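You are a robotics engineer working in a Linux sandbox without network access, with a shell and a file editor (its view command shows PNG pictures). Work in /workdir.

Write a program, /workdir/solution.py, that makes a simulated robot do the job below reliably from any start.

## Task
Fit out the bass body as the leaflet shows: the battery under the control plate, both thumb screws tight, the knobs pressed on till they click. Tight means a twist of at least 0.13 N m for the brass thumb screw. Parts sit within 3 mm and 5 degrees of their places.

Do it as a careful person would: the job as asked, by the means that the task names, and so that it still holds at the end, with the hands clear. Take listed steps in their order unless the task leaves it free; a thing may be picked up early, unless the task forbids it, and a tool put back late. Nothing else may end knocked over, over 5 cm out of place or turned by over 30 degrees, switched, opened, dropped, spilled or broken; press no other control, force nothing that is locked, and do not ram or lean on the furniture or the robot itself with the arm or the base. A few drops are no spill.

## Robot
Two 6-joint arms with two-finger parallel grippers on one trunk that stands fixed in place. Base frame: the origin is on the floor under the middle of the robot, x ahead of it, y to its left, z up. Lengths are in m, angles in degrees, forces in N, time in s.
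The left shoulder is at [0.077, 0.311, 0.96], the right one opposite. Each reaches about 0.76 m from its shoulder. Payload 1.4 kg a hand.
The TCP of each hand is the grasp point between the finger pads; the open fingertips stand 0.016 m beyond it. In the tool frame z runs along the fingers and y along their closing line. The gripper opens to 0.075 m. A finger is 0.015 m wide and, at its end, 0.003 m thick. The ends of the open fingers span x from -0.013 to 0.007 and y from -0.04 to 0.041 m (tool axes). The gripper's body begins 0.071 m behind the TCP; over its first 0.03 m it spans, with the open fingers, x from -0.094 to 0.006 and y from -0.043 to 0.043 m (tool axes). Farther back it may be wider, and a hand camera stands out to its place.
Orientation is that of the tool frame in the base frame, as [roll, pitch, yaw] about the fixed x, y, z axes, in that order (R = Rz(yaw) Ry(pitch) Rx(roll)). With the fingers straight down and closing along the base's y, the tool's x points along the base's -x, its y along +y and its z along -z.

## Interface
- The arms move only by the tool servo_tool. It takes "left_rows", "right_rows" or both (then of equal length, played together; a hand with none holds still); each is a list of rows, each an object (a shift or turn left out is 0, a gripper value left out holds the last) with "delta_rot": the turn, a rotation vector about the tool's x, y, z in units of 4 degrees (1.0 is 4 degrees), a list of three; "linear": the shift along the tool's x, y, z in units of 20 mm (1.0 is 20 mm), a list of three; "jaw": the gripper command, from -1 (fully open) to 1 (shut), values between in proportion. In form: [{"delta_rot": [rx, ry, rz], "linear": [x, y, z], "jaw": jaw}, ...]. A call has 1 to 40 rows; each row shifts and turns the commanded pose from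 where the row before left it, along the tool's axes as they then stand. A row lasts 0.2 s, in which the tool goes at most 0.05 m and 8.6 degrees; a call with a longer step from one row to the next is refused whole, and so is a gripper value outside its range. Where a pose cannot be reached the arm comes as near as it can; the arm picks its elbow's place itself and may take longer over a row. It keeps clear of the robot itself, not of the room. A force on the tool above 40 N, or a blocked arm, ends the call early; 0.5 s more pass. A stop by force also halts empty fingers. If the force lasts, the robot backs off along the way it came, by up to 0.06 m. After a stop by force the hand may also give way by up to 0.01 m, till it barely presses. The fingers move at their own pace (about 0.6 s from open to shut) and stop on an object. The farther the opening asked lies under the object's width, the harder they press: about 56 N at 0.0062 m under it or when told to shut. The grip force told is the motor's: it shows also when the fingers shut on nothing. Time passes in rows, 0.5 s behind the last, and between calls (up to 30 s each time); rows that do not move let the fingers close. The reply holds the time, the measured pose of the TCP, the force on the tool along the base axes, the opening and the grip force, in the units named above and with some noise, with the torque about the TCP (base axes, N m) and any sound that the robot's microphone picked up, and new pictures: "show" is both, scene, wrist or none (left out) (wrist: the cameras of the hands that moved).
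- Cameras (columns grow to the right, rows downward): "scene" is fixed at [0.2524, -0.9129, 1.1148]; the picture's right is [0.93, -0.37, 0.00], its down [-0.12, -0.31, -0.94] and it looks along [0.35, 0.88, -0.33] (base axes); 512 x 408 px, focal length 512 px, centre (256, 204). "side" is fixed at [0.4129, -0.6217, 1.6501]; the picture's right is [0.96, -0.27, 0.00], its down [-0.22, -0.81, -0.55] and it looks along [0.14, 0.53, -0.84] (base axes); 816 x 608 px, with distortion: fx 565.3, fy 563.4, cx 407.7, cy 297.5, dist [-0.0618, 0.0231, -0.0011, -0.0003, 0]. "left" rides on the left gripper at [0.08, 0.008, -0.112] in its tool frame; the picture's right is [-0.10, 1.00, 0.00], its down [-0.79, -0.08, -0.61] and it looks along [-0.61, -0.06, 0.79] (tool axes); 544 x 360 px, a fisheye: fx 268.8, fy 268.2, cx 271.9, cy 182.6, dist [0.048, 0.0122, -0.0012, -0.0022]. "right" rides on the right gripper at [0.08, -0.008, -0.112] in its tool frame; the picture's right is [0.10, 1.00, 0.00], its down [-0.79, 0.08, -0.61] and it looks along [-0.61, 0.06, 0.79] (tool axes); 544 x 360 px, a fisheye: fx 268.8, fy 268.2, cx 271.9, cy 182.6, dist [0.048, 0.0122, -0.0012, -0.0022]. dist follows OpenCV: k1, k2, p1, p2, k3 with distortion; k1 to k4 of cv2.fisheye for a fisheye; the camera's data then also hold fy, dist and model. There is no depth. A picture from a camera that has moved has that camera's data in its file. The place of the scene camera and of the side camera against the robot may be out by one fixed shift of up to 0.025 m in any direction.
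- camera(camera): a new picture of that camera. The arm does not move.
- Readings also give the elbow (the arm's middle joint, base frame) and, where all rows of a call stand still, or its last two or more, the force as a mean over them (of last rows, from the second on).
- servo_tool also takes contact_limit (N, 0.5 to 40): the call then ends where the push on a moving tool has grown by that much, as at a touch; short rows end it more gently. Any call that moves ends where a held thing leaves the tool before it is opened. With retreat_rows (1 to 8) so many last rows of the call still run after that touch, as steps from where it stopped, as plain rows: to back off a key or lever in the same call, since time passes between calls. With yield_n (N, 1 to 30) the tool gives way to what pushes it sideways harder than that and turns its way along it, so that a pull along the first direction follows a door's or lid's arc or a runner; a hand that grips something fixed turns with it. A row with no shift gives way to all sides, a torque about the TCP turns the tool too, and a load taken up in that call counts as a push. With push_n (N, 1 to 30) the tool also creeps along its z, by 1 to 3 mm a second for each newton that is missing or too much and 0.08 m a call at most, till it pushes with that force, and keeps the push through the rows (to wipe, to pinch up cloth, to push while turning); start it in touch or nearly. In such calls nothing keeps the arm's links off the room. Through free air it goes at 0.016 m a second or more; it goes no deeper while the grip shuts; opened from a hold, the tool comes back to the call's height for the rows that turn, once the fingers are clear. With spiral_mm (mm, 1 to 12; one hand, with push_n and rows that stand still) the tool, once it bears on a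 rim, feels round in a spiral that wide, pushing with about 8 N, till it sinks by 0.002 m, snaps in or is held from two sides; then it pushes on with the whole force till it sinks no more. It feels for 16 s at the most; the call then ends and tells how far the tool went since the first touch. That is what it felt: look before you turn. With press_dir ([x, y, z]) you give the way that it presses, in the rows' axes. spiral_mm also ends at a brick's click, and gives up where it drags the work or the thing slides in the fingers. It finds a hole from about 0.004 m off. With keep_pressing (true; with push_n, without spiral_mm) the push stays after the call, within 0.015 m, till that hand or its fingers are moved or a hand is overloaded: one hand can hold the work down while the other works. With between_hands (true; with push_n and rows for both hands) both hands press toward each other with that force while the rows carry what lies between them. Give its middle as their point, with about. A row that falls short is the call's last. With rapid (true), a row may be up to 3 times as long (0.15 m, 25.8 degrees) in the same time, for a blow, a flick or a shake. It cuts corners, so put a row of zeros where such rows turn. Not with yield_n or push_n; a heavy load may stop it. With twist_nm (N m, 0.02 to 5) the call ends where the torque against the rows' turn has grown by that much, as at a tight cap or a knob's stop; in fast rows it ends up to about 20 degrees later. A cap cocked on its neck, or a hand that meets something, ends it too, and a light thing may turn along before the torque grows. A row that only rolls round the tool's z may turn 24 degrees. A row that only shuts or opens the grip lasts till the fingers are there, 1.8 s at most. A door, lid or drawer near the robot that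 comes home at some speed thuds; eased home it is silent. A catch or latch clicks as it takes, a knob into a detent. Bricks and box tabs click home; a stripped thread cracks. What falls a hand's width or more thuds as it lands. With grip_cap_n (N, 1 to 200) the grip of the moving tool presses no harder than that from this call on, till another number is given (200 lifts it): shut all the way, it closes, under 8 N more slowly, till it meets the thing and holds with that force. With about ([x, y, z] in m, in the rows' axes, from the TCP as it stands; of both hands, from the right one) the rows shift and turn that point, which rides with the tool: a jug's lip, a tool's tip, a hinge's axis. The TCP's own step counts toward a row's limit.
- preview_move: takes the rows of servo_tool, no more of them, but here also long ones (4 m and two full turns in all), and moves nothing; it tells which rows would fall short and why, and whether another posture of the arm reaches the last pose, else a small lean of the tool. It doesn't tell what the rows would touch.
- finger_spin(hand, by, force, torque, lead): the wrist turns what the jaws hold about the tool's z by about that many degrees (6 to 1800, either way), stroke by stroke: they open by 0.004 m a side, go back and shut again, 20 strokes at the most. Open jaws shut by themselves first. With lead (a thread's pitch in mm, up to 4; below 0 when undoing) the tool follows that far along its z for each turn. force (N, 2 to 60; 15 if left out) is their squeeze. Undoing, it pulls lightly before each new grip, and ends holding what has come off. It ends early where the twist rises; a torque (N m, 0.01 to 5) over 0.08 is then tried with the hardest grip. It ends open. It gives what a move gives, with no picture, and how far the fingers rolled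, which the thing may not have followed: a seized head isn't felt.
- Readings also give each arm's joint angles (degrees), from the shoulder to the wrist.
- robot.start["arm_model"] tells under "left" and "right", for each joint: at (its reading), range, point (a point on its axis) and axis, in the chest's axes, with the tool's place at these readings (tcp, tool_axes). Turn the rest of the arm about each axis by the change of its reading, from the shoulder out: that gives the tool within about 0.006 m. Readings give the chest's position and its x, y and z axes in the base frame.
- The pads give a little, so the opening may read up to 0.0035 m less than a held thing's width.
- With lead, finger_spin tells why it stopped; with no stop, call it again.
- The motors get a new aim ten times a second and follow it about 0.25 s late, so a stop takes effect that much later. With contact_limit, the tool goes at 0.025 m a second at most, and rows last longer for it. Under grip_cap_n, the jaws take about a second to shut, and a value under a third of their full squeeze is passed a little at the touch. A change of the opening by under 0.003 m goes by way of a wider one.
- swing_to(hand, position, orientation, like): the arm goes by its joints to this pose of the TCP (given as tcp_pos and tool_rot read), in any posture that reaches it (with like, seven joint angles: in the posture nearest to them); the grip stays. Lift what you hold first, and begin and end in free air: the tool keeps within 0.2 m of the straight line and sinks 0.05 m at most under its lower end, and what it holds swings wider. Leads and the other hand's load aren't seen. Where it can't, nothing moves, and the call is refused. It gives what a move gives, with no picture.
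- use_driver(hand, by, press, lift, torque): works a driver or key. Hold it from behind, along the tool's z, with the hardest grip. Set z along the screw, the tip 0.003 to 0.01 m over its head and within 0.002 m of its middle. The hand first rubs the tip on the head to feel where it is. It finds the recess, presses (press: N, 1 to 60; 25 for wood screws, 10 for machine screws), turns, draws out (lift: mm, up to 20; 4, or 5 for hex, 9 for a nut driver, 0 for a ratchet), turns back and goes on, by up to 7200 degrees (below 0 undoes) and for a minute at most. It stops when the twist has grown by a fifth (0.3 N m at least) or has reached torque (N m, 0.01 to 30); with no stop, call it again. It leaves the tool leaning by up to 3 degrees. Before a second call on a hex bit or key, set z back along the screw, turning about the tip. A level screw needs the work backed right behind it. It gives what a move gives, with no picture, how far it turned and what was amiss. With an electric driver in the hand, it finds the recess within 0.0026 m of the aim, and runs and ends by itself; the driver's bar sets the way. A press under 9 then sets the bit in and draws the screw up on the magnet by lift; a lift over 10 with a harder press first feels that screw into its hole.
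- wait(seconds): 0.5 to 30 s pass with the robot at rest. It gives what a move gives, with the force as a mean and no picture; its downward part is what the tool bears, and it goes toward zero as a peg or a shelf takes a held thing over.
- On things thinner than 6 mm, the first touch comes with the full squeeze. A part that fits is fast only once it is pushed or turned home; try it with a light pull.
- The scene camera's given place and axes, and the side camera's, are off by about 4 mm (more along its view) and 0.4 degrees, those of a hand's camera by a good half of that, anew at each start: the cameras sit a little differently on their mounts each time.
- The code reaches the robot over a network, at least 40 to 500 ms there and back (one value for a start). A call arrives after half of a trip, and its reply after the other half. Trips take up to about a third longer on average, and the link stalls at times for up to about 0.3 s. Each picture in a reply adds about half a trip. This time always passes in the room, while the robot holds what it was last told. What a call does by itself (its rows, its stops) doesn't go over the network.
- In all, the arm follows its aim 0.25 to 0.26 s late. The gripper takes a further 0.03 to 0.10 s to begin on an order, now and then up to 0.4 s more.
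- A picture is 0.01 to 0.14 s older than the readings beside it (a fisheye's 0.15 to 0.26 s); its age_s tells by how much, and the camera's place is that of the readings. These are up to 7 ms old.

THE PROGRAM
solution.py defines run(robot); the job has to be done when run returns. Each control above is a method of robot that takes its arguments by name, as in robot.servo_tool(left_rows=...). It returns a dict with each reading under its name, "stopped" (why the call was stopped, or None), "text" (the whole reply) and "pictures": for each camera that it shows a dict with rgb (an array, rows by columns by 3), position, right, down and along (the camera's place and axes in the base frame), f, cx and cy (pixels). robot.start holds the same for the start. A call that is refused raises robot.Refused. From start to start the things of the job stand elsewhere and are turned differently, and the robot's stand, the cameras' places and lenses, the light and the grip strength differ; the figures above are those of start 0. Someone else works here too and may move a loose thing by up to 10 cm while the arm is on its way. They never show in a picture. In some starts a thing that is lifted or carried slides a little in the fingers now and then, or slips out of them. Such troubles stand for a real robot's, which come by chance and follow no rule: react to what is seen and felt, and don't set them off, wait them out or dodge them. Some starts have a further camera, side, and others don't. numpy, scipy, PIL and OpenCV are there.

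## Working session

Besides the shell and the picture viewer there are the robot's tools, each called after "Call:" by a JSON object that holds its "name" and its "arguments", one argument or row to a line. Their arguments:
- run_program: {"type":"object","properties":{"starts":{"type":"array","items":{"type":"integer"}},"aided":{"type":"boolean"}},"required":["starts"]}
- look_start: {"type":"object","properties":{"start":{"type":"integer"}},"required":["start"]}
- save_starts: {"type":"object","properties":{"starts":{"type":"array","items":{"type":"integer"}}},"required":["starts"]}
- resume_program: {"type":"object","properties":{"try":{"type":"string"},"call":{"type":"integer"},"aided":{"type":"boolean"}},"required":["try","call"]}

Start 0 reads:
time: 0.0
left_tcp_pos: [0.34, 0.5098, 0.951]
left_tool_rot: [178.9, 0.2, 180.0]
left_wrist_force: [-0.5, 0.7, 0.1]
left_wrist_torque: [0.02, 0.01, -0.02]
left_finger_gap: 0.0749
left_grip_force: 0.1
left_joint angles: [-32.6, 24.8, 0.0, 80.9, 73.6, 90.8, -32.6]
left_elbow: [0.1693, 0.3708, 1.1996]
right_tcp_pos: [0.2513, -0.4725, 1.017]
right_tool_rot: [-179.0, 0.2, 179.8]
right_wrist_force: [0.1, 0.5, -0.4]
right_wrist_torque: [-0.03, 0.01, 0.03]
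right_finger_gap: 0.0753
right_grip_force: 0.0
right_joint angles: [-35.8, 4.1, 0.0, 91.9, 83.2, 90.7, -35.7]
right_elbow: [0.0898, -0.3225, 1.2233]
chest position: [-0.0002, -0.0001, 0.96]
chest axes: [[1.0, -0.0004, 0.0], [0.0004, 1.0, 0.0], [0.0, 0.0, 1.0]]
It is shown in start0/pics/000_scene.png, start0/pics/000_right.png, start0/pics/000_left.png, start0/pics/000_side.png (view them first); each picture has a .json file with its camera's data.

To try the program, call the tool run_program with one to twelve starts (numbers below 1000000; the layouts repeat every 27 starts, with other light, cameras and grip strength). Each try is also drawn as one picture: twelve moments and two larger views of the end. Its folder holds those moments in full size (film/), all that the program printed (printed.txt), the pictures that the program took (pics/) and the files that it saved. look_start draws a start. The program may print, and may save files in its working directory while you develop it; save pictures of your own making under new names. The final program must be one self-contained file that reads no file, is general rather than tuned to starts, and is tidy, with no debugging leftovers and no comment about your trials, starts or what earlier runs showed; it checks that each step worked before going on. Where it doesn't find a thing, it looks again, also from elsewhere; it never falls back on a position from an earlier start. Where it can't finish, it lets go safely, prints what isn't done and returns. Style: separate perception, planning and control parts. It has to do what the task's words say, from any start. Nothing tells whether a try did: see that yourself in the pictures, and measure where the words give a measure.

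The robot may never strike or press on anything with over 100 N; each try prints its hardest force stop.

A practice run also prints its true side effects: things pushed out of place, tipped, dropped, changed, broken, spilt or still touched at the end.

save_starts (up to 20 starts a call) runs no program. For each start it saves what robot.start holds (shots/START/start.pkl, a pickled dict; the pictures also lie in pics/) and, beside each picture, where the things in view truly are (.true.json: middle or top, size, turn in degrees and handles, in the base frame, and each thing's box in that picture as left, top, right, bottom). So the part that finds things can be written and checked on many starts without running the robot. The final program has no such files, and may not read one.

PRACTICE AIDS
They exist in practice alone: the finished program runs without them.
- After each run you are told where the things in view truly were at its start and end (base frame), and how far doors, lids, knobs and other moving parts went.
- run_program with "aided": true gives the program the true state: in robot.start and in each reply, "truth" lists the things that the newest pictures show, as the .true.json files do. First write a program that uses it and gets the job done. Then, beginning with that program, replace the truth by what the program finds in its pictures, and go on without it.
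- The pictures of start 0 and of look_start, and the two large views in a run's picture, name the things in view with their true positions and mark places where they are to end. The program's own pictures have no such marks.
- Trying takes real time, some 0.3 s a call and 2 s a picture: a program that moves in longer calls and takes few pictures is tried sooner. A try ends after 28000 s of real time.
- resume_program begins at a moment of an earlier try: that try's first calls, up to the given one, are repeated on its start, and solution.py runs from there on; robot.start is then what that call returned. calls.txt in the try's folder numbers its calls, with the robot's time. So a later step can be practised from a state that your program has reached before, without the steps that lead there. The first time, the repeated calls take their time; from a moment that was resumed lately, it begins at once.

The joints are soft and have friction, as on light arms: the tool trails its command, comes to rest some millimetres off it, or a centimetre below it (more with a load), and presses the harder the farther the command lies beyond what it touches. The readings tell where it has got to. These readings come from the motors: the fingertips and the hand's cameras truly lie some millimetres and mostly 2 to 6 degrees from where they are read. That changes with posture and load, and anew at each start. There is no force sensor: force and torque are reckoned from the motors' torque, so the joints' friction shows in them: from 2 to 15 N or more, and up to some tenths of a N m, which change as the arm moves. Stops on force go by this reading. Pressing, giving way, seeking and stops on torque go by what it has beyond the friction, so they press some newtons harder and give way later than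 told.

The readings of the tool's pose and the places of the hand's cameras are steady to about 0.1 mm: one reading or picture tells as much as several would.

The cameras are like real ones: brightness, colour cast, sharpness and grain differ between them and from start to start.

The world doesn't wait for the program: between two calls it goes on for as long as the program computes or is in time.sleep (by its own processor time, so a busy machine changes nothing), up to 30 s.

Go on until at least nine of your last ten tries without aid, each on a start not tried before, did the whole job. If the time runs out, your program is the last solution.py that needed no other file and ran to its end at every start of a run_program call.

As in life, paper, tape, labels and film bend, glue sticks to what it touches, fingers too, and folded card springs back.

```bash
cd /workdir; ls -laR . | head -60; cat start0/pics/*.json; nproc; free -g; python3 -c "import cv2, scipy, numpy; print(cv2.__version__, scipy.__version__, numpy.__version__)"
```

```text
.:
total 16
drwxr-xr-x  4 agent agent 4096 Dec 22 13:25 .
drwxr-xr-x 22 root  root  4096 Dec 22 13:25 ..
drwxr-xr-x  2 agent agent 4096 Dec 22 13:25 pics
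drwxr-xr-x  3 agent agent 4096 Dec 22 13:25 start0

./pics:
total 8
drwxr-xr-x 2 agent agent 4096 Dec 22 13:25 .
drwxr-xr-x 4 agent agent 4096 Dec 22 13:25 ..

./start0:
total 12
drwxr-xr-x 3 agent agent 4096 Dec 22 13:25 .
drwxr-xr-x 4 agent agent 4096 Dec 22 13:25 ..
drwxr-xr-x 2 agent agent 4096 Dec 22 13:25 pics

./start0/pics:
total 1444
drwxr-xr-x 2 agent agent   4096 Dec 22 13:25 .
drwxr-xr-x 3 agent agent   4096 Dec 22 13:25 ..
-rw-r--r-- 1 agent agent    274 Jan  1  1970 000_left.json
-rw-r--r-- 1 agent agent 258437 Jan  1  1970 000_left.png
-rw-r--r-- 1 agent agent    275 Jan  1  1970 000_right.json
-rw-r--r-- 1 agent agent 257006 Jan  1  1970 000_right.png
-rw-r--r-- 1 agent agent    198 Jan  1  1970 000_scene.json
-rw-r--r-- 1 agent agent 288181 Jan  1  1970 000_scene.png
-rw-r--r-- 1 agent agent    278 Jan  1  1970 000_side.json
-rw-r--r-- 1 agent agent 641472 Jan  1  1970 000_side.png
{"position": [0.2607, 0.5152, 1.0629], "right": [0.0983, 0.995, 0.0198], "down": [0.7844, -0.0897, 0.6137], "along": [0.6124, -0.0448, -0.7893], "f": 268.8, "cx": 271.9, "cy": 182.6, "fy": 268.2, "dist": [0.048, 0.0122, -0.0012, -0.0022], "model": "fisheye", "age_s": 0.224}{"position": [0.1721, -0.4779, 1.1295], "right": [-0.0932, 0.9955, -0.0181], "down": [0.7848, 0.0847, 0.614], "along": [0.6127, 0.0429, -0.7892], "f": 268.8, "cx": 271.9, "cy": 182.6, "fy": 268.2, "dist": [0.048, 0.0122, -0.0012, -0.0022], "model": "fisheye", "age_s": 0.173}{"position": [0.2524, -0.9129, 1.1148], "right": [0.9306, -0.3661, 0.0], "down": [-0.122, -0.3101, -0.9428], "along": [0.3452, 0.8774, -0.3333], "f": 512.5, "cx": 256.0, "cy": 204.0, "age_s": 0.024}{"position": [0.4129, -0.6217, 1.6501], "right": [0.9642, -0.2651, 0.0], "down": [-0.2221, -0.8078, -0.546], "along": [0.1448, 0.5264, -0.8378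], "f": 565.3, "cx": 407.7, "cy": 297.5, "fy": 563.4, "dist": [-0.0618, 0.0231, -0.0011, -0.0003, 0], "model": "radial", "age_s": 0.042}2
               total        used        free      shared  buff/cache   available
Mem:               3           0           3           0           0           3
Swap:              0           0           0
4.12.0 1.16.1 2.3.5
```

View /workdir/start0/pics/000_scene.png

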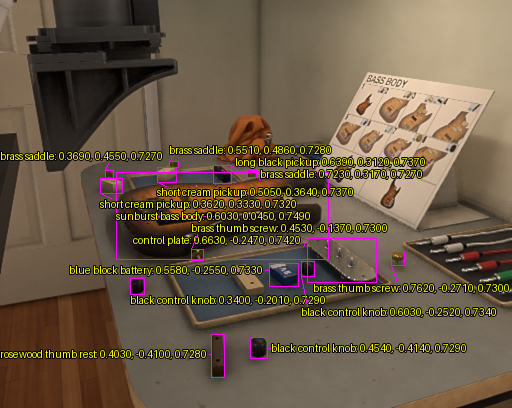

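View /workdir/start0/pics/000_side.png

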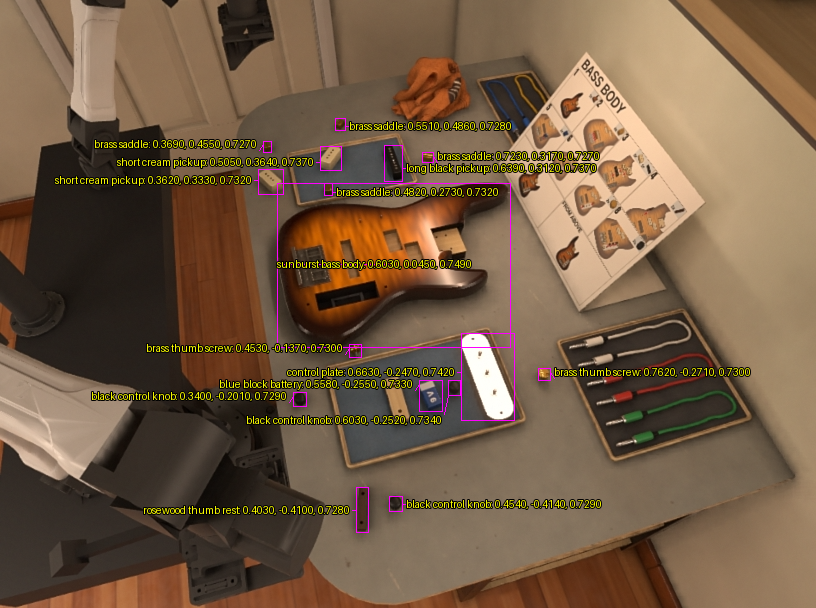

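View /workdir/start0/pics/000_right.png

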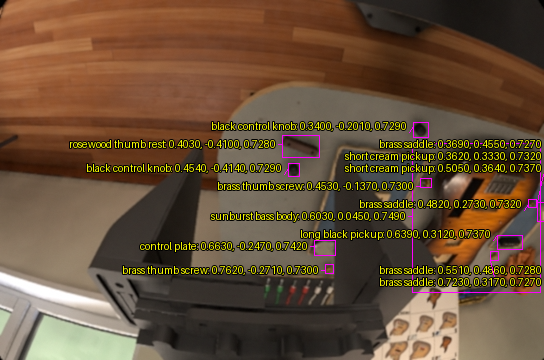

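View /workdir/start0/pics/000_left.png

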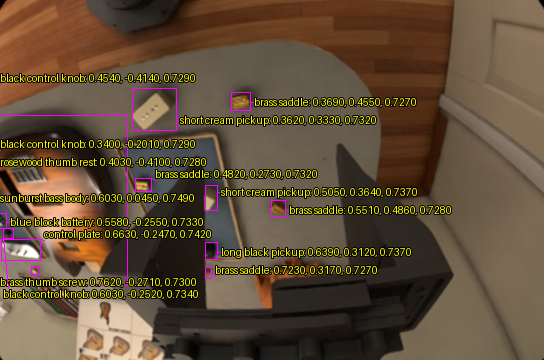

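Call:
{"name": "save_starts", "arguments": {
  "starts": [0,1,2,3,4,5,6,7,8,9,10,11,12,13,14,15,16,17,18,19]
}}

```text
shots/0: start.pkl, pics/000_scene.true.json, pics/000_right.true.json, pics/000_left.true.json, pics/000_side.true.json
shots/1: start.pkl, pics/000_scene.true.json, pics/000_right.true.json, pics/000_left.true.json, pics/000_side.true.json
shots/2: start.pkl, pics/000_scene.true.json, pics/000_right.true.json, pics/000_left.true.json, pics/000_side.true.json
shots/3: start.pkl, pics/000_scene.true.json, pics/000_right.true.json, pics/000_left.true.json, pics/000_side.true.json
shots/4: start.pkl, pics/000_scene.true.json, pics/000_right.true.json, pics/000_left.true.json, pics/000_side.true.json
shots/5: start.pkl, pics/000_scene.true.json, pics/000_right.true.json, pics/000_left.true.json, pics/000_side.true.json
shots/6: start.pkl, pics/000_scene.true.json, pics/000_right.true.json, pics/000_left.true.json, pics/000_side.true.json
shots/7: start.pkl, pics/000_scene.true.json, pics/000_right.true.json, pics/000_left.true.json, pics/000_side.true.json
shots/8: start.pkl, pics/000_scene.true.json, pics/000_right.true.json, pics/000_left.true.json, pics/000_side.true.json
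shots/9: start.pkl, pics/000_scene.true.json, pics/000_right.true.json, pics/000_left.true.json, pics/000_side.true.json
shots/10: start.pkl, pics/000_scene.true.json, pics/000_right.true.json, pics/000_left.true.json, pics/000_side.true.json
shots/11: start.pkl, pics/000_scene.true.json, pics/000_right.true.json, pics/000_left.true.json, pics/000_side.true.json
shots/12: start.pkl, pics/000_scene.true.json, pics/000_right.true.json, pics/000_left.true.json, pics/000_side.true.json
shots/13: start.pkl, pics/000_scene.true.json, pics/000_right.true.json, pics/000_left.true.json, pics/000_side.true.json
shots/14: start.pkl, pics/000_scene.true.json, pics/000_right.true.json, pics/000_left.true.json, pics/000_side.true.json
shots/15: start.pkl, pics/000_scene.true.json, pics/000_right.true.json, pics/000_left.true.json, pics/000_side.true.json
shots/16: start.pkl, pics/000_scene.true.json, pics/000_right.true.json, pics/000_left.true.json, pics/000_side.true.json
shots/17: start.pkl, pics/000_scene.true.json, pics/000_right.true.json, pics/000_left.true.json, pics/000_side.true.json
shots/18: start.pkl, pics/000_scene.true.json, pics/000_right.true.json, pics/000_left.true.json, pics/000_side.true.json
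shots/19: start.pkl, pics/000_scene.true.json, pics/000_right.true.json, pics/000_left.true.json, pics/000_side.true.json
```

```bash
cd /workdir; ls -la shots/0 shots/0/pics; for f in shots/0/pics/*side.true.json; do echo $f; cat $f; echo; done; python3 -c "
import pickle
d=pickle.load(open('shots/0/start.pkl','rb'))
for k,v in d.items():
    if k=='pictures':
        for c,p in v.items(): print(c,{a:(b.shape if a=='rgb' else b) for a,b in p.items()})
    else: print(k,repr(v))
"
```

```text
shots/0:
total 3232
drwxr-xr-x  3 agent agent    4096 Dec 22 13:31 .
drwxr-xr-x 22 agent agent    4096 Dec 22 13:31 ..
drwxr-xr-x  2 agent agent    4096 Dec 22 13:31 pics
-rw-r--r--  1 agent agent 3295472 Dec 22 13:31 start.pkl

shots/0/pics:
total 1408
drwxr-xr-x 2 agent agent   4096 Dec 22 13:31 .
drwxr-xr-x 3 agent agent   4096 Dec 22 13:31 ..
-rw-r--r-- 1 agent agent    274 Jan  1  1970 000_left.json
-rw-r--r-- 1 agent agent 241398 Jan  1  1970 000_left.png
-rw-r--r-- 1 agent agent   2810 Jan  1  1970 000_left.true.json
-rw-r--r-- 1 agent agent    275 Jan  1  1970 000_right.json
-rw-r--r-- 1 agent agent 240289 Jan  1  1970 000_right.png
-rw-r--r-- 1 agent agent   2793 Jan  1  1970 000_right.true.json
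-rw-r--r-- 1 agent agent    198 Jan  1  1970 000_scene.json
-rw-r--r-- 1 agent agent 272499 Jan  1  1970 000_scene.png
-rw-r--r-- 1 agent agent   2822 Jan  1  1970 000_scene.true.json
-rw-r--r-- 1 agent agent    278 Jan  1  1970 000_side.json
-rw-r--r-- 1 agent agent 642943 Jan  1  1970 000_side.png
-rw-r--r-- 1 agent agent   2851 Jan  1  1970 000_side.true.json
shots/0/pics/000_side.true.json
{"time_s": 0.0, "things": [{"name": "sunburst bass body", "centre": [0.603, 0.045, 0.749], "size": [0.512, 0.327, 0.057], "yaw": 0.0, "tilt": 0, "foot_top_z": [0.72, 0.777], "box": [277, 183, 510, 347]}, {"name": "long black pickup", "centre": [0.639, 0.312, 0.737], "size": [0.02, 0.094, 0.024], "yaw": -1.0, "tilt": 0, "foot_top_z": [0.725, 0.749], "box": [384, 145, 402, 181]}, {"name": "short cream pickup", "centre": [0.505, 0.364, 0.737], "size": [0.028, 0.055, 0.024], "yaw": 141.0, "tilt": 0, "foot_top_z": [0.725, 0.749], "box": [320, 146, 341, 170]}, {"name": "short cream pickup", "centre": [0.362, 0.333, 0.732], "size": [0.028, 0.055, 0.024], "yaw": -152.0, "tilt": 0, "foot_top_z": [0.72, 0.744], "box": [258, 169, 283, 194]}, {"name": "brass saddle", "centre": [0.369, 0.455, 0.727], "size": [0.022, 0.015, 0.015], "yaw": 95.0, "tilt": 0, "foot_top_z": [0.72, 0.735], "box": [263, 141, 271, 152]}, {"name": "brass saddle", "centre": [0.551, 0.486, 0.728], "size": [0.022, 0.015, 0.015], "yaw": -134.0, "tilt": 0, "foot_top_z": [0.72, 0.735], "box": [335, 118, 345, 130]}, {"name": "brass saddle", "centre": [0.482, 0.273, 0.732], "size": [0.022, 0.015, 0.015], "yaw": 81.0, "tilt": 0, "foot_top_z": [0.725, 0.74], "box": [324, 183, 332, 195]}, {"name": "brass saddle", "centre": [0.723, 0.317, 0.727], "size": [0.022, 0.015, 0.015], "yaw": 153.0, "tilt": 0, "foot_top_z": [0.72, 0.735], "box":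 [422, 152, 433, 162]}, {"name": "rosewood thumb rest", "centre": [0.403, -0.41, 0.728], "size": [0.064, 0.014, 0.016], "yaw": 74.0, "tilt": 0, "foot_top_z": [0.72, 0.736], "box": [356, 487, 368, 532]}, {"name": "blue block battery", "centre": [0.558, -0.255, 0.733], "size": [0.048, 0.026, 0.017], "yaw": 96.0, "tilt": 0, "foot_top_z": [0.725, 0.742], "box": [419, 380, 442, 411]}, {"name": "control plate", "centre": [0.663, -0.247, 0.742], "size": [0.166, 0.05, 0.029], "yaw": -90.0, "tilt": 0, "foot_top_z": [0.728, 0.757], "box": [461, 333, 514, 420]}, {"name": "brass thumb screw", "centre": [0.453, -0.137, 0.73], "size": [0.02, 0.02, 0.02], "yaw": -180.0, "tilt": 90, "foot_top_z": [0.718, 0.742], "box": [349, 344, 361, 357]}, {"name": "brass thumb screw", "centre": [0.762, -0.271, 0.73], "size": [0.02, 0.02, 0.02], "yaw": -43.0, "tilt": 0, "foot_top_z": [0.72, 0.74], "box": [538, 368, 550, 380]}, {"name": "black control knob", "centre": [0.34, -0.201, 0.729], "size": [0.02, 0.02, 0.019], "yaw": 42.0, "tilt": 0, "foot_top_z": [0.72, 0.739], "box": [293, 392, 306, 406]}, {"name": "black control knob", "centre": [0.603, -0.252, 0.734], "size": [0.02, 0.02, 0.019], "yaw": -154.0, "tilt": 0, "foot_top_z": [0.725, 0.744], "box": [448, 380, 460, 395]}, {"name": "black control knob", "centre": [0.454, -0.414, 0.729], "size": [0.02, 0.02, 0.019], "yaw": -4.0, "tilt": 0, "foot_top_z": [0.72, 0.739], "box": [389, 496, 402, 511]}]}
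stopped None
text 'time: 0.0\nleft_tcp_pos: [0.34, 0.5098, 0.951]\nleft_tool_rot: [178.9, 0.2, 180.0]\nleft_wrist_force: [-0.5, 0.7, 0.1]\nleft_wrist_torque: [0.02, 0.01, -0.02]\nleft_finger_gap: 0.0749\nleft_grip_force: 0.1\nleft_joint angles: [-32.6, 24.8, 0.0, 80.9, 73.6, 90.8, -32.6]\nleft_elbow: [0.1693, 0.3708, 1.1996]\nright_tcp_pos: [0.2513, -0.4725, 1.017]\nright_tool_rot: [-179.0, 0.2, 179.8]\nright_wrist_force: [0.1, 0.5, -0.4]\nright_wrist_torque: [-0.03, 0.01, 0.03]\nright_finger_gap: 0.0753\nright_grip_force: 0.0\nright_joint angles: [-35.8, 4.1, 0.0, 91.9, 83.2, 90.7, -35.7]\nright_elbow: [0.0898, -0.3225, 1.2233]\nchest position: [-0.0002, -0.0001, 0.96]\nchest axes: [[1.0, -0.0004, 0.0], [0.0004, 1.0, 0.0], [0.0, 0.0, 1.0]]'
time 0.0
left_tcp_pos [0.34, 0.5098, 0.951]
left_tool_rot [178.9, 0.2, 180.0]
left_wrist_force [-0.5, 0.7, 0.1]
left_wrist_torque [0.02, 0.01, -0.02]
left_finger_gap 0.0749
left_grip_force 0.1
left_joint angles [-32.6, 24.8, 0.0, 80.9, 73.6, 90.8, -32.6]
left_elbow [0.1693, 0.3708, 1.1996]
right_tcp_pos [0.2513, -0.4725, 1.017]
right_tool_rot [-179.0, 0.2, 179.8]
right_wrist_force [0.1, 0.5, -0.4]
right_wrist_torque [-0.03, 0.01, 0.03]
right_finger_gap 0.0753
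right_grip_force 0.0
right_joint angles [-35.8, 4.1, 0.0, 91.9, 83.2, 90.7, -35.7]
right_elbow [0.0898, -0.3225, 1.2233]
chest position [-0.0002, -0.0001, 0.96]
chest axes [[1.0, -0.0004, 0.0], [0.0004, 1.0, 0.0], [0.0, 0.0, 1.0]]
scene {'position': array([ 0.2524, -0.9129,  1.1148]), 'right': array([ 0.9306, -0.3661,  0.    ]), 'down': array([-0.122 , -0.3101, -0.9428]), 'along': array([ 0.3452,  0.8774, -0.3333]), 'f': 512.5, 'cx': 256.0, 'cy': 204.0, 'age_s': 0.024, 'rgb': (408, 512, 3)}
right {'position': array([ 0.1721, -0.4779,  1.1295]), 'right': array([-0.0932,  0.9955, -0.0181]), 'down': array([0.7848, 0.0847, 0.614 ]), 'along': array([ 0.6127,  0.0429, -0.7892]), 'f': 268.8, 'cx': 271.9, 'cy': 182.6, 'fy': 268.2, 'dist': array([ 0.048 ,  0.0122, -0.0012, -0.0022]), 'model': 'fisheye', 'age_s': 0.173, 'rgb': (360, 544, 3)}
left {'position': array([0.2607, 0.5152, 1.0629]), 'right': array([0.0983, 0.995 , 0.0198]), 'down': array([ 0.7844, -0.0897,  0.6137]), 'along': array([ 0.6124, -0.0448, -0.7893]), 'f': 268.8, 'cx': 271.9, 'cy': 182.6, 'fy': 268.2, 'dist': array([ 0.048 ,  0.0122, -0.0012, -0.0022]), 'model': 'fisheye', 'age_s': 0.224, 'rgb': (360, 544, 3)}
side {'position': array([ 0.4129, -0.6217,  1.6501]), 'right': array([ 0.9642, -0.2651,  0.    ]), 'down': array([-0.2221, -0.8078, -0.546 ]), 'along': array([ 0.1448,  0.5264, -0.8378]), 'f': 565.3, 'cx': 407.7, 'cy': 297.5, 'fy': 563.4, 'dist': array([-0.0618,  0.0231, -0.0011, -0.0003,  0.    ]), 'model': 'radial', 'age_s': 0.042, 'rgb': (608, 816, 3)}
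arm_model {'left': {'at': [-32.62, 24.77, 0.0, 80.88, 73.58, 90.81, -32.58], 'range': [[-148.0, 173.0], [-88.0, 118.0], [0.0, 0.0], [2.0, 175.0], [-88.0, 88.0], [2.0, 178.0], [-118.0, 118.0]], 'point': [[0.06, 0.3, -0.0409], [0.0769, 0.3108, 0.0], [0.0769, 0.3108, 0.0], [0.17, 0.3704, 0.2397], [0.3824, 0.5063, 0.2314], [0.4165, 0.5281, 0.1579], [0.3833, 0.5075, 0.1221]], 'axis': [[0.0, 0.0, -1.0], [-0.539, 0.8423, 0.0], [0.0, 0.0, 0.0], [-0.539, 0.8423, 0.0], [-0.539, 0.8423, 0.0], [0.8422, 0.539, 0.0134], [-0.0036, -0.0192, 0.9998]], 'slides': [False, False, False, False, False, False, False], 'tcp': [0.3398, 0.51, -0.009], 'tool_axes': [[-1.0, -0.0008, -0.0036], [-0.0009, 0.9998, 0.0192], [0.0036, 0.0192, -0.9998]]}, 'right': {'at': [-35.81, 4.09, 0.0, 91.92, 83.22, 90.73, -35.65], 'range': [[-148.0, 173.0], [-88.0, 118.0], [0.0, 0.0], [2.0, 175.0], [-88.0, 88.0], [2.0, 178.0], [-118.0, 118.0]], 'point': [[0.06, -0.3, -0.0409], [0.0762, -0.3117, 0.0], [0.0762, -0.3117, 0.0], [0.0915, -0.3227, 0.2633], [0.2942, -0.4689, 0.2974], [0.327, -0.4926, 0.2239], [0.2951, -0.4702, 0.1881]], 'axis': [[0.0, 0.0, 1.0], [0.5851, 0.811, 0.0], [0.0, 0.0, 0.0], [0.5851, 0.811, 0.0], [0.5851, 0.811, 0.0], [-0.8109, 0.585, -0.0135], [0.0035, -0.0183, -0.9998]], 'slides': [False, False, False, False, False, False, False], 'tcp': [0.2516, -0.4724, 0.0569], 'tool_axes': [[-1.0, 0.0028, -0.0035], [0.0028, 0.9998, -0.0183], [0.0035, -0.0183, -0.9998]]}}
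```

```bash
cd /workdir; mkdir -p v; python3 -c "
import cv2,numpy as np
im=cv2.imread('shots/0/pics/000_side.png')
cv2.imwrite('v/a.png',cv2.resize(im[100:450,240:580],None,fx=4,fy=4,interpolation=cv2.INTER_CUBIC))
im=cv2.imread('shots/0/pics/000_scene.png')
cv2.imwrite('v/b.png',cv2.resize(im[60:240,310:512],None,fx=6,fy=6,interpolation=cv2.INTER_CUBIC))
ims=[cv2.resize(cv2.imread(f'shots/{i}/pics/000_side.png'),(612,456),interpolation=cv2.INTER_AREA) for i in range(1,10)]
cv2.imwrite('v/c.png',np.vstack([np.hstack(ims[i:i+3]) for i in (0,3,6)]))
"
python3 -c "
import pickle
for i in range(20):
    d=pickle.load(open(f'shots/{i}/start.pkl','rb'))
    print(i,[(c,p['rgb'].shape,p['f']) for c,p in d['pictures'].items()], d['pictures']['scene']['position'], d['pictures']['side']['position'], d['chest position'], d['left_tcp_pos'], d['right_tcp_pos'])
"
```

```text
0 [('scene', (408, 512, 3), 512.5), ('right', (360, 544, 3), 268.8), ('left', (360, 544, 3), 268.8), ('side', (608, 816, 3), 565.3)] [ 0.2524 -0.9129  1.1148] [ 0.4129 -0.6217  1.6501] [-0.0002, -0.0001, 0.96] [0.34, 0.5098, 0.951] [0.2513, -0.4725, 1.017]
1 [('scene', (408, 512, 3), 499.2), ('right', (360, 544, 3), 268.8), ('left', (360, 544, 3), 268.8), ('side', (608, 816, 3), 667.3)] [ 0.059  -0.7637  2.0133] [0.0378 0.4044 1.73  ] [0.0, -0.0001, 0.96] [0.3011, 0.3895, 0.9739] [0.2862, -0.2705, 0.9981]
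2 [('scene', (408, 512, 3), 439.8), ('right', (360, 544, 3), 268.8), ('left', (360, 544, 3), 268.8), ('side', (608, 816, 3), 590.2)] [0.4996 0.0756 1.8518] [ 0.1025 -0.6199  1.5764] [-0.0, 0.0, 0.96] [0.3125, 0.116, 0.9507] [0.317, -0.5389, 0.952]
3 [('scene', (408, 512, 3), 529.8), ('right', (360, 544, 3), 268.8), ('left', (360, 544, 3), 268.8), ('side', (608, 816, 3), 631.7)] [ 0.2782 -0.8341  1.0704] [0.185  0.7566 1.4773] [0.0, 0.0, 0.9601] [0.2973, 0.153, 0.9887] [0.3121, -0.1201, 0.9506]
4 [('scene', (408, 512, 3), 387.1), ('right', (360, 544, 3), 268.8), ('left', (360, 544, 3), 268.8), ('side', (608, 816, 3), 666.1)] [ 0.6888 -0.8     1.3902] [ 0.0638 -0.779   1.3897] [-0.0001, 0.0001, 0.96] [0.3695, 0.4591, 0.9512] [0.3386, -0.2037, 0.9777]
5 [('scene', (408, 512, 3), 555.5), ('right', (360, 544, 3), 268.8), ('left', (360, 544, 3), 268.8), ('side', (608, 816, 3), 775.9)] [0.1212 0.8107 1.0514] [-0.071  -0.5959  1.9122] [0.0001, -0.0001, 0.96] [0.3225, 0.0827, 0.951] [0.345, -0.1934, 0.9702]
6 [('scene', (408, 512, 3), 555.9), ('right', (360, 544, 3), 268.8), ('left', (360, 544, 3), 268.8), ('side', (608, 816, 3), 546.5)] [0.2363 1.024  1.6892] [ 0.7147 -0.6224  1.5247] [-0.0001, 0.0001, 0.96] [0.3068, 0.1336, 1.002] [0.2993, -0.1464, 1.0083]
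7 [('scene', (408, 512, 3), 460.0), ('right', (360, 544, 3), 268.8), ('left', (360, 544, 3), 268.8), ('side', (608, 816, 3), 534.3)] [ 0.2717 -0.7482  1.5211] [0.7075 0.4819 1.6763] [0.0001, -0.0001, 0.96] [0.3264, 0.0704, 0.9518] [0.2325, -0.4945, 1.0161]
8 [('scene', (408, 512, 3), 560.5), ('right', (360, 544, 3), 268.8), ('left', (360, 544, 3), 268.8), ('side', (608, 816, 3), 593.9)] [ 0.227  -0.7867  1.9069] [ 0.7251 -0.5803  1.629 ] [0.0, 0.0002, 0.9601] [0.2619, 0.071, 0.9952] [0.3152, -0.2369, 0.9505]
9 [('scene', (408, 512, 3), 476.9), ('right', (360, 544, 3), 268.8), ('left', (360, 544, 3), 268.8), ('side', (608, 816, 3), 775.9)] [ 0.0988 -0.9271  1.1614] [-0.0456  0.7608  1.7988] [0.0, -0.0, 0.96] [0.3039, 0.3857, 0.9502] [0.3023, -0.2539, 1.03]
10 [('scene', (408, 512, 3), 447.5), ('right', (360, 544, 3), 268.8), ('left', (360, 544, 3), 268.8), ('side', (608, 816, 3), 775.9)] [0.1867 0.7275 1.4307] [ 0.6826 -1.0481  1.6273] [-0.0, -0.0, 0.9602] [0.2629, 0.0715, 1.0121] [0.2445, -0.4825, 0.995]
11 [('scene', (408, 512, 3), 560.5), ('right', (360, 544, 3), 268.8), ('left', (360, 544, 3), 268.8), ('side', (608, 816, 3), 611.9)] [ 0.2775 -1.0466  1.6178] [0.2735 0.7456 1.4209] [-0.0001, -0.0002, 0.9601] [0.3218, 0.0927, 0.9499] [0.3608, -0.1597, 0.9495]
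12 [('scene', (408, 512, 3), 546.1), ('right', (360, 544, 3), 268.8), ('left', (360, 544, 3), 268.8), ('side', (608, 816, 3), 713.9)] [0.2066 1.0227 1.694 ] [ 0.5713 -0.8043  1.4867] [0.0001, -0.0, 0.9598] [0.3015, 0.1443, 0.9874] [0.324, -0.5275, 0.951]
13 [('scene', (408, 512, 3), 557.9), ('right', (360, 544, 3), 268.8), ('left', (360, 544, 3), 268.8), ('side', (608, 816, 3), 775.9)] [0.1178 0.9769 1.791 ] [ 0.7517 -0.8657  1.1823] [0.0001, -0.0001, 0.96] [0.2881, 0.5705, 0.9515] [0.3599, -0.4758, 0.9499]
14 [('scene', (408, 512, 3), 560.5), ('right', (360, 544, 3), 268.8), ('left', (360, 544, 3), 268.8), ('side', (608, 816, 3), 604.3)] [ 0.2338 -1.1216  1.6201] [0.6211 0.6919 1.426 ] [-0.0001, -0.0001, 0.9599] [0.3006, 0.3991, 0.9483] [0.3182, -0.2333, 0.9504]
15 [('scene', (408, 512, 3), 520.5), ('right', (360, 544, 3), 268.8), ('left', (360, 544, 3), 268.8), ('side', (608, 816, 3), 564.9)] [ 0.0917 -0.5096  1.6473] [0.3874 0.5813 1.6471] [0.0001, -0.0001, 0.9599] [0.2846, 0.4318, 1.0106] [0.3373, -0.2515, 1.003]
16 [('scene', (408, 512, 3), 560.5), ('right', (360, 544, 3), 268.8), ('left', (360, 544, 3), 268.8), ('side', (608, 816, 3), 663.1)] [-0.1417  0.7585  1.8139] [ 0.8508 -0.6811  1.4002] [0.0001, -0.0001, 0.9599] [0.3549, 0.4832, 0.9512] [0.3488, -0.1838, 0.9498]
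17 [('scene', (408, 512, 3), 430.4), ('right', (360, 544, 3), 268.8), ('left', (360, 544, 3), 268.8), ('side', (608, 816, 3), 605.0)] [0.5795 0.6489 1.5967] [ 0.3575 -0.7289  1.522 ] [-0.0001, 0.0002, 0.96] [0.3558, 0.1696, 0.9503] [0.3456, -0.5019, 0.9502]
18 [('scene', (408, 512, 3), 457.3), ('right', (360, 544, 3), 268.8), ('left', (360, 544, 3), 268.8), ('side', (608, 816, 3), 575.0)] [0.7087 0.7155 1.5035] [ 0.431  -0.8103  1.4627] [0.0, 0.0001, 0.9599] [0.2877, 0.4269, 0.9487] [0.33, -0.2641, 0.997]
19 [('scene', (408, 512, 3), 527.2), ('right', (360, 544, 3), 268.8), ('left', (360, 544, 3), 268.8), ('side', (608, 816, 3), 545.1)] [ 0.0062 -0.6887  1.961 ] [ 0.5446 -0.6201  1.6781] [0.0, -0.0002, 0.96] [0.3849, 0.4336, 0.9481] [0.311, -0.2866, 1.0051]
```

View /workdir/v/a.png

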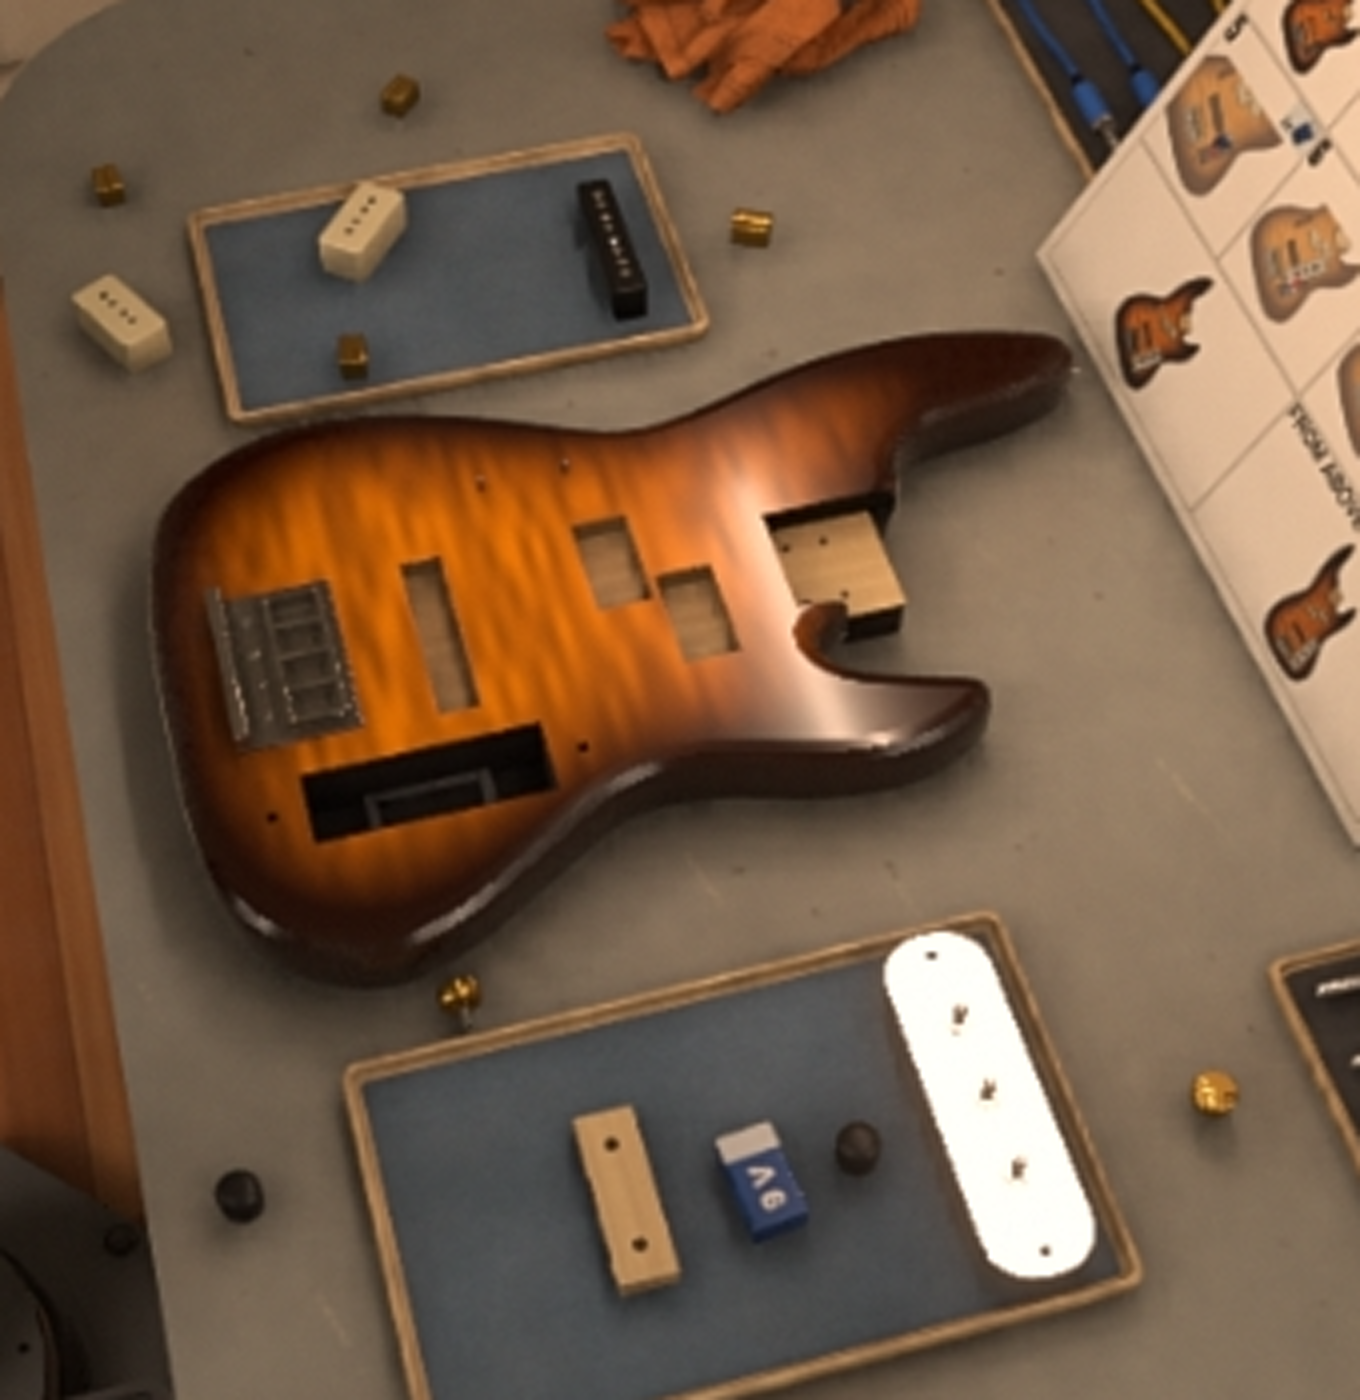

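View /workdir/v/b.png

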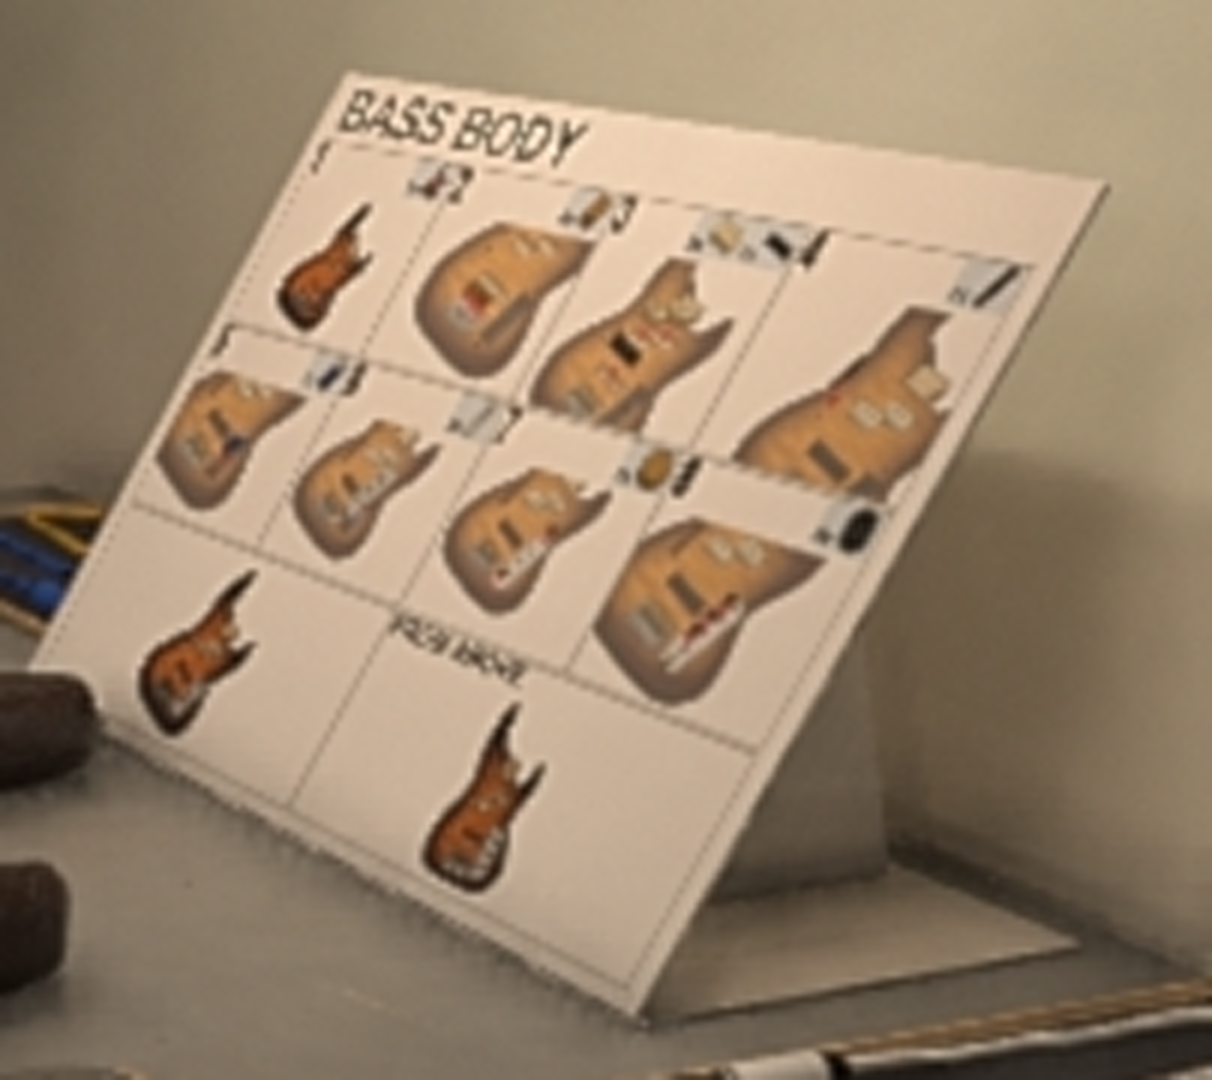

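View /workdir/v/c.png

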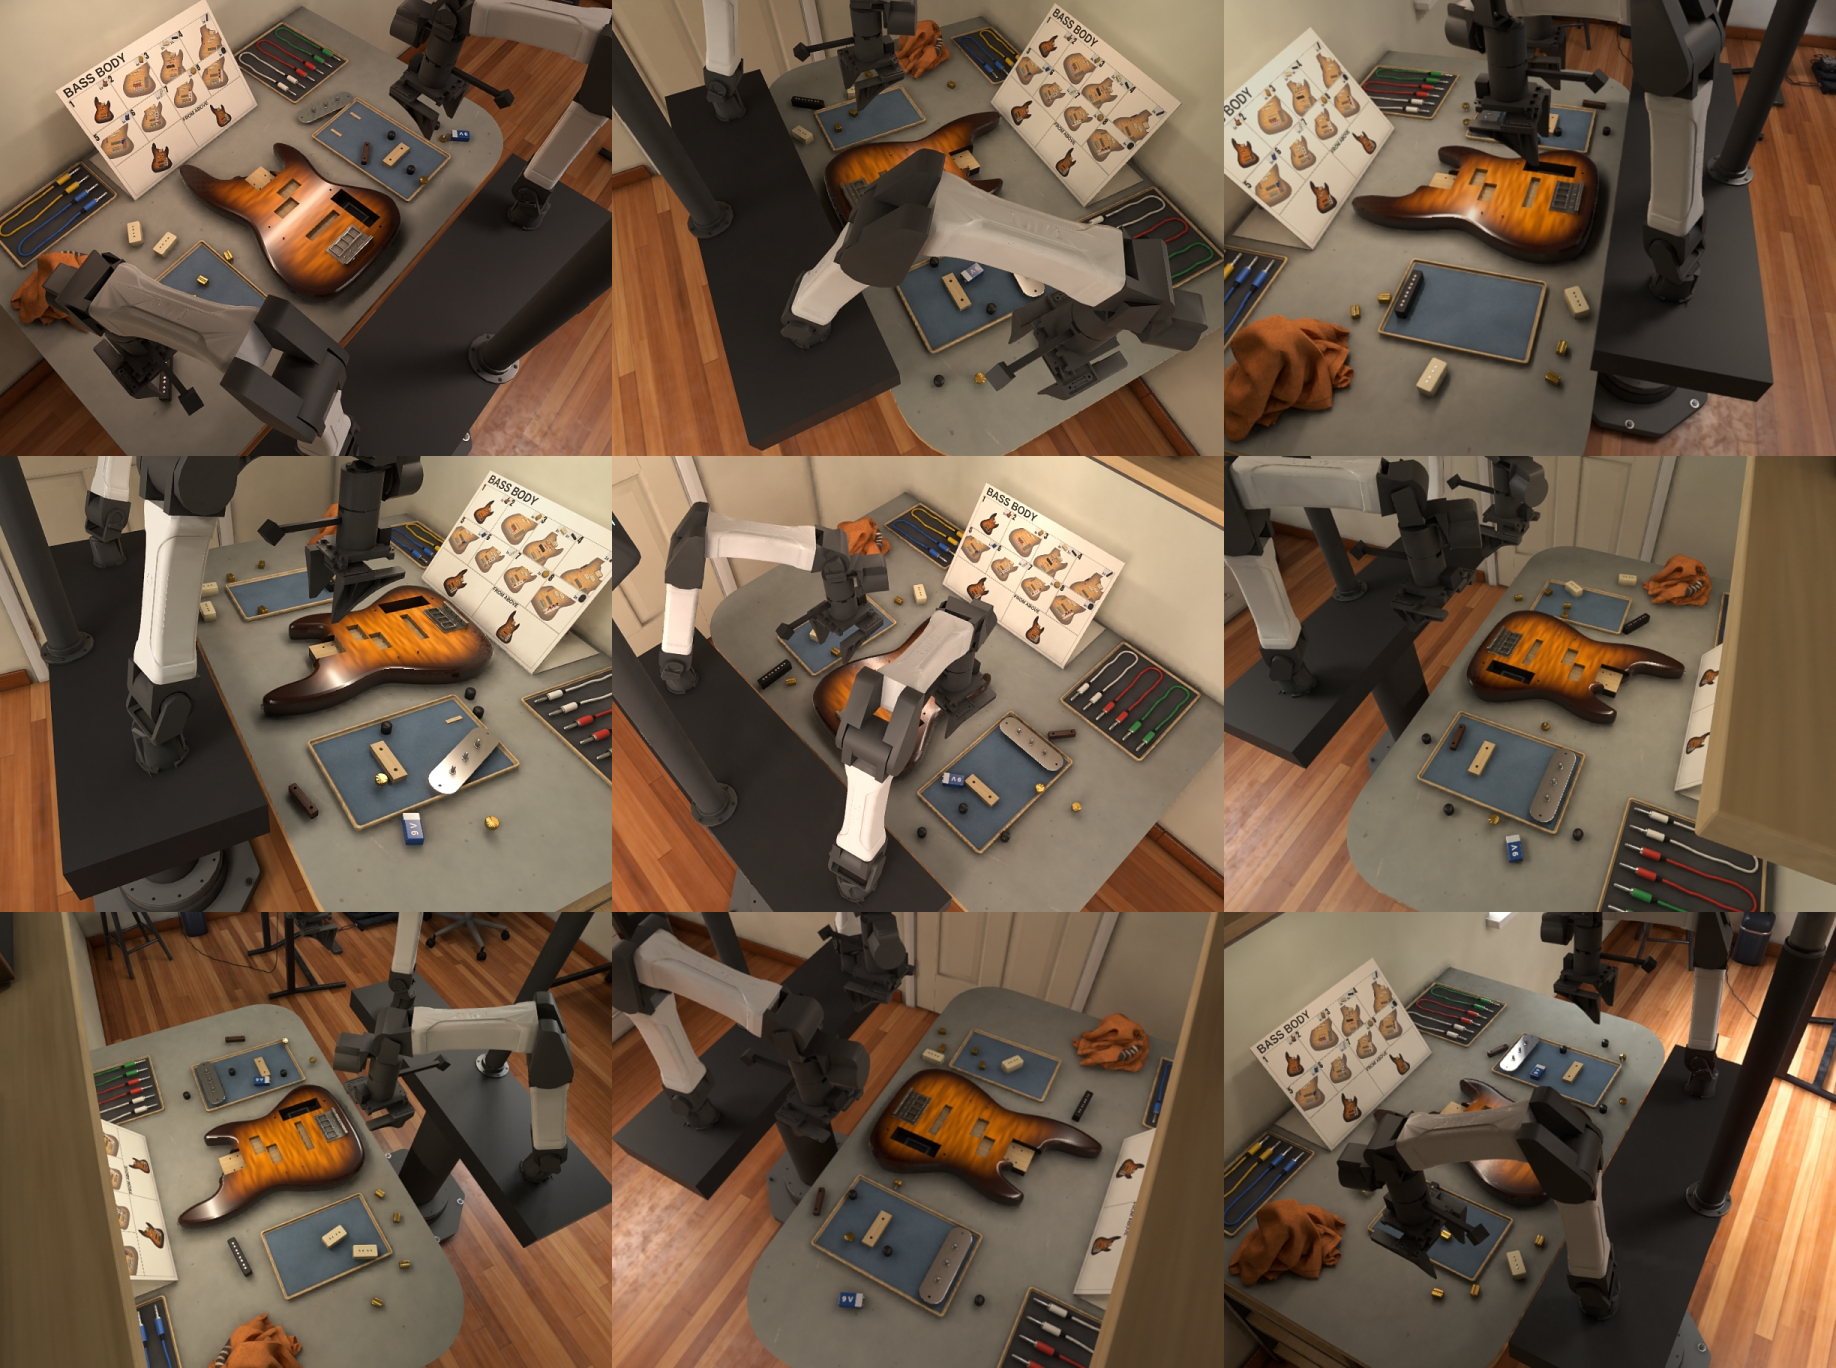

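Call:
{"name": "look_start", "arguments": {
  "start": 1
}}

```text
time: 0.0
left_tcp_pos: [0.3011, 0.3895, 0.9739]
left_tool_rot: [179.4, -0.6, 180.0]
left_wrist_force: [0.4, 0.5, -1.1]
left_wrist_torque: [-0.01, 0.02, 0.0]
left_finger_gap: 0.0751
left_grip_force: 0.0
left_joint angles: [-17.0, 6.1, 0.0, 99.6, 74.6, 90.8, -17.0]
left_elbow: [0.1046, 0.314, 1.2209]
right_tcp_pos: [0.2862, -0.2705, 0.9981]
right_tool_rot: [179.7, -0.2, 180.0]
right_wrist_force: [-0.1, -1.0, -1.6]
right_wrist_torque: [0.0, 0.0, 0.03]
right_finger_gap: 0.0751
right_grip_force: 0.1
right_joint angles: [6.0, 0.2, 0.0, 100.4, 79.6, 89.7, 6.0]
right_elbow: [0.0795, -0.2995, 1.2244]
chest position: [0.0, -0.0001, 0.96]
chest axes: [[1.0, 0.0, 0.0], [0.0, 1.0, 0.0], [0.0, 0.0, 1.0]]
pictures: runs/002_start1/pics/000_scene.png, runs/002_start1/pics/000_right.png, runs/002_start1/pics/000_left.png, runs/002_start1/pics/000_side.png
```

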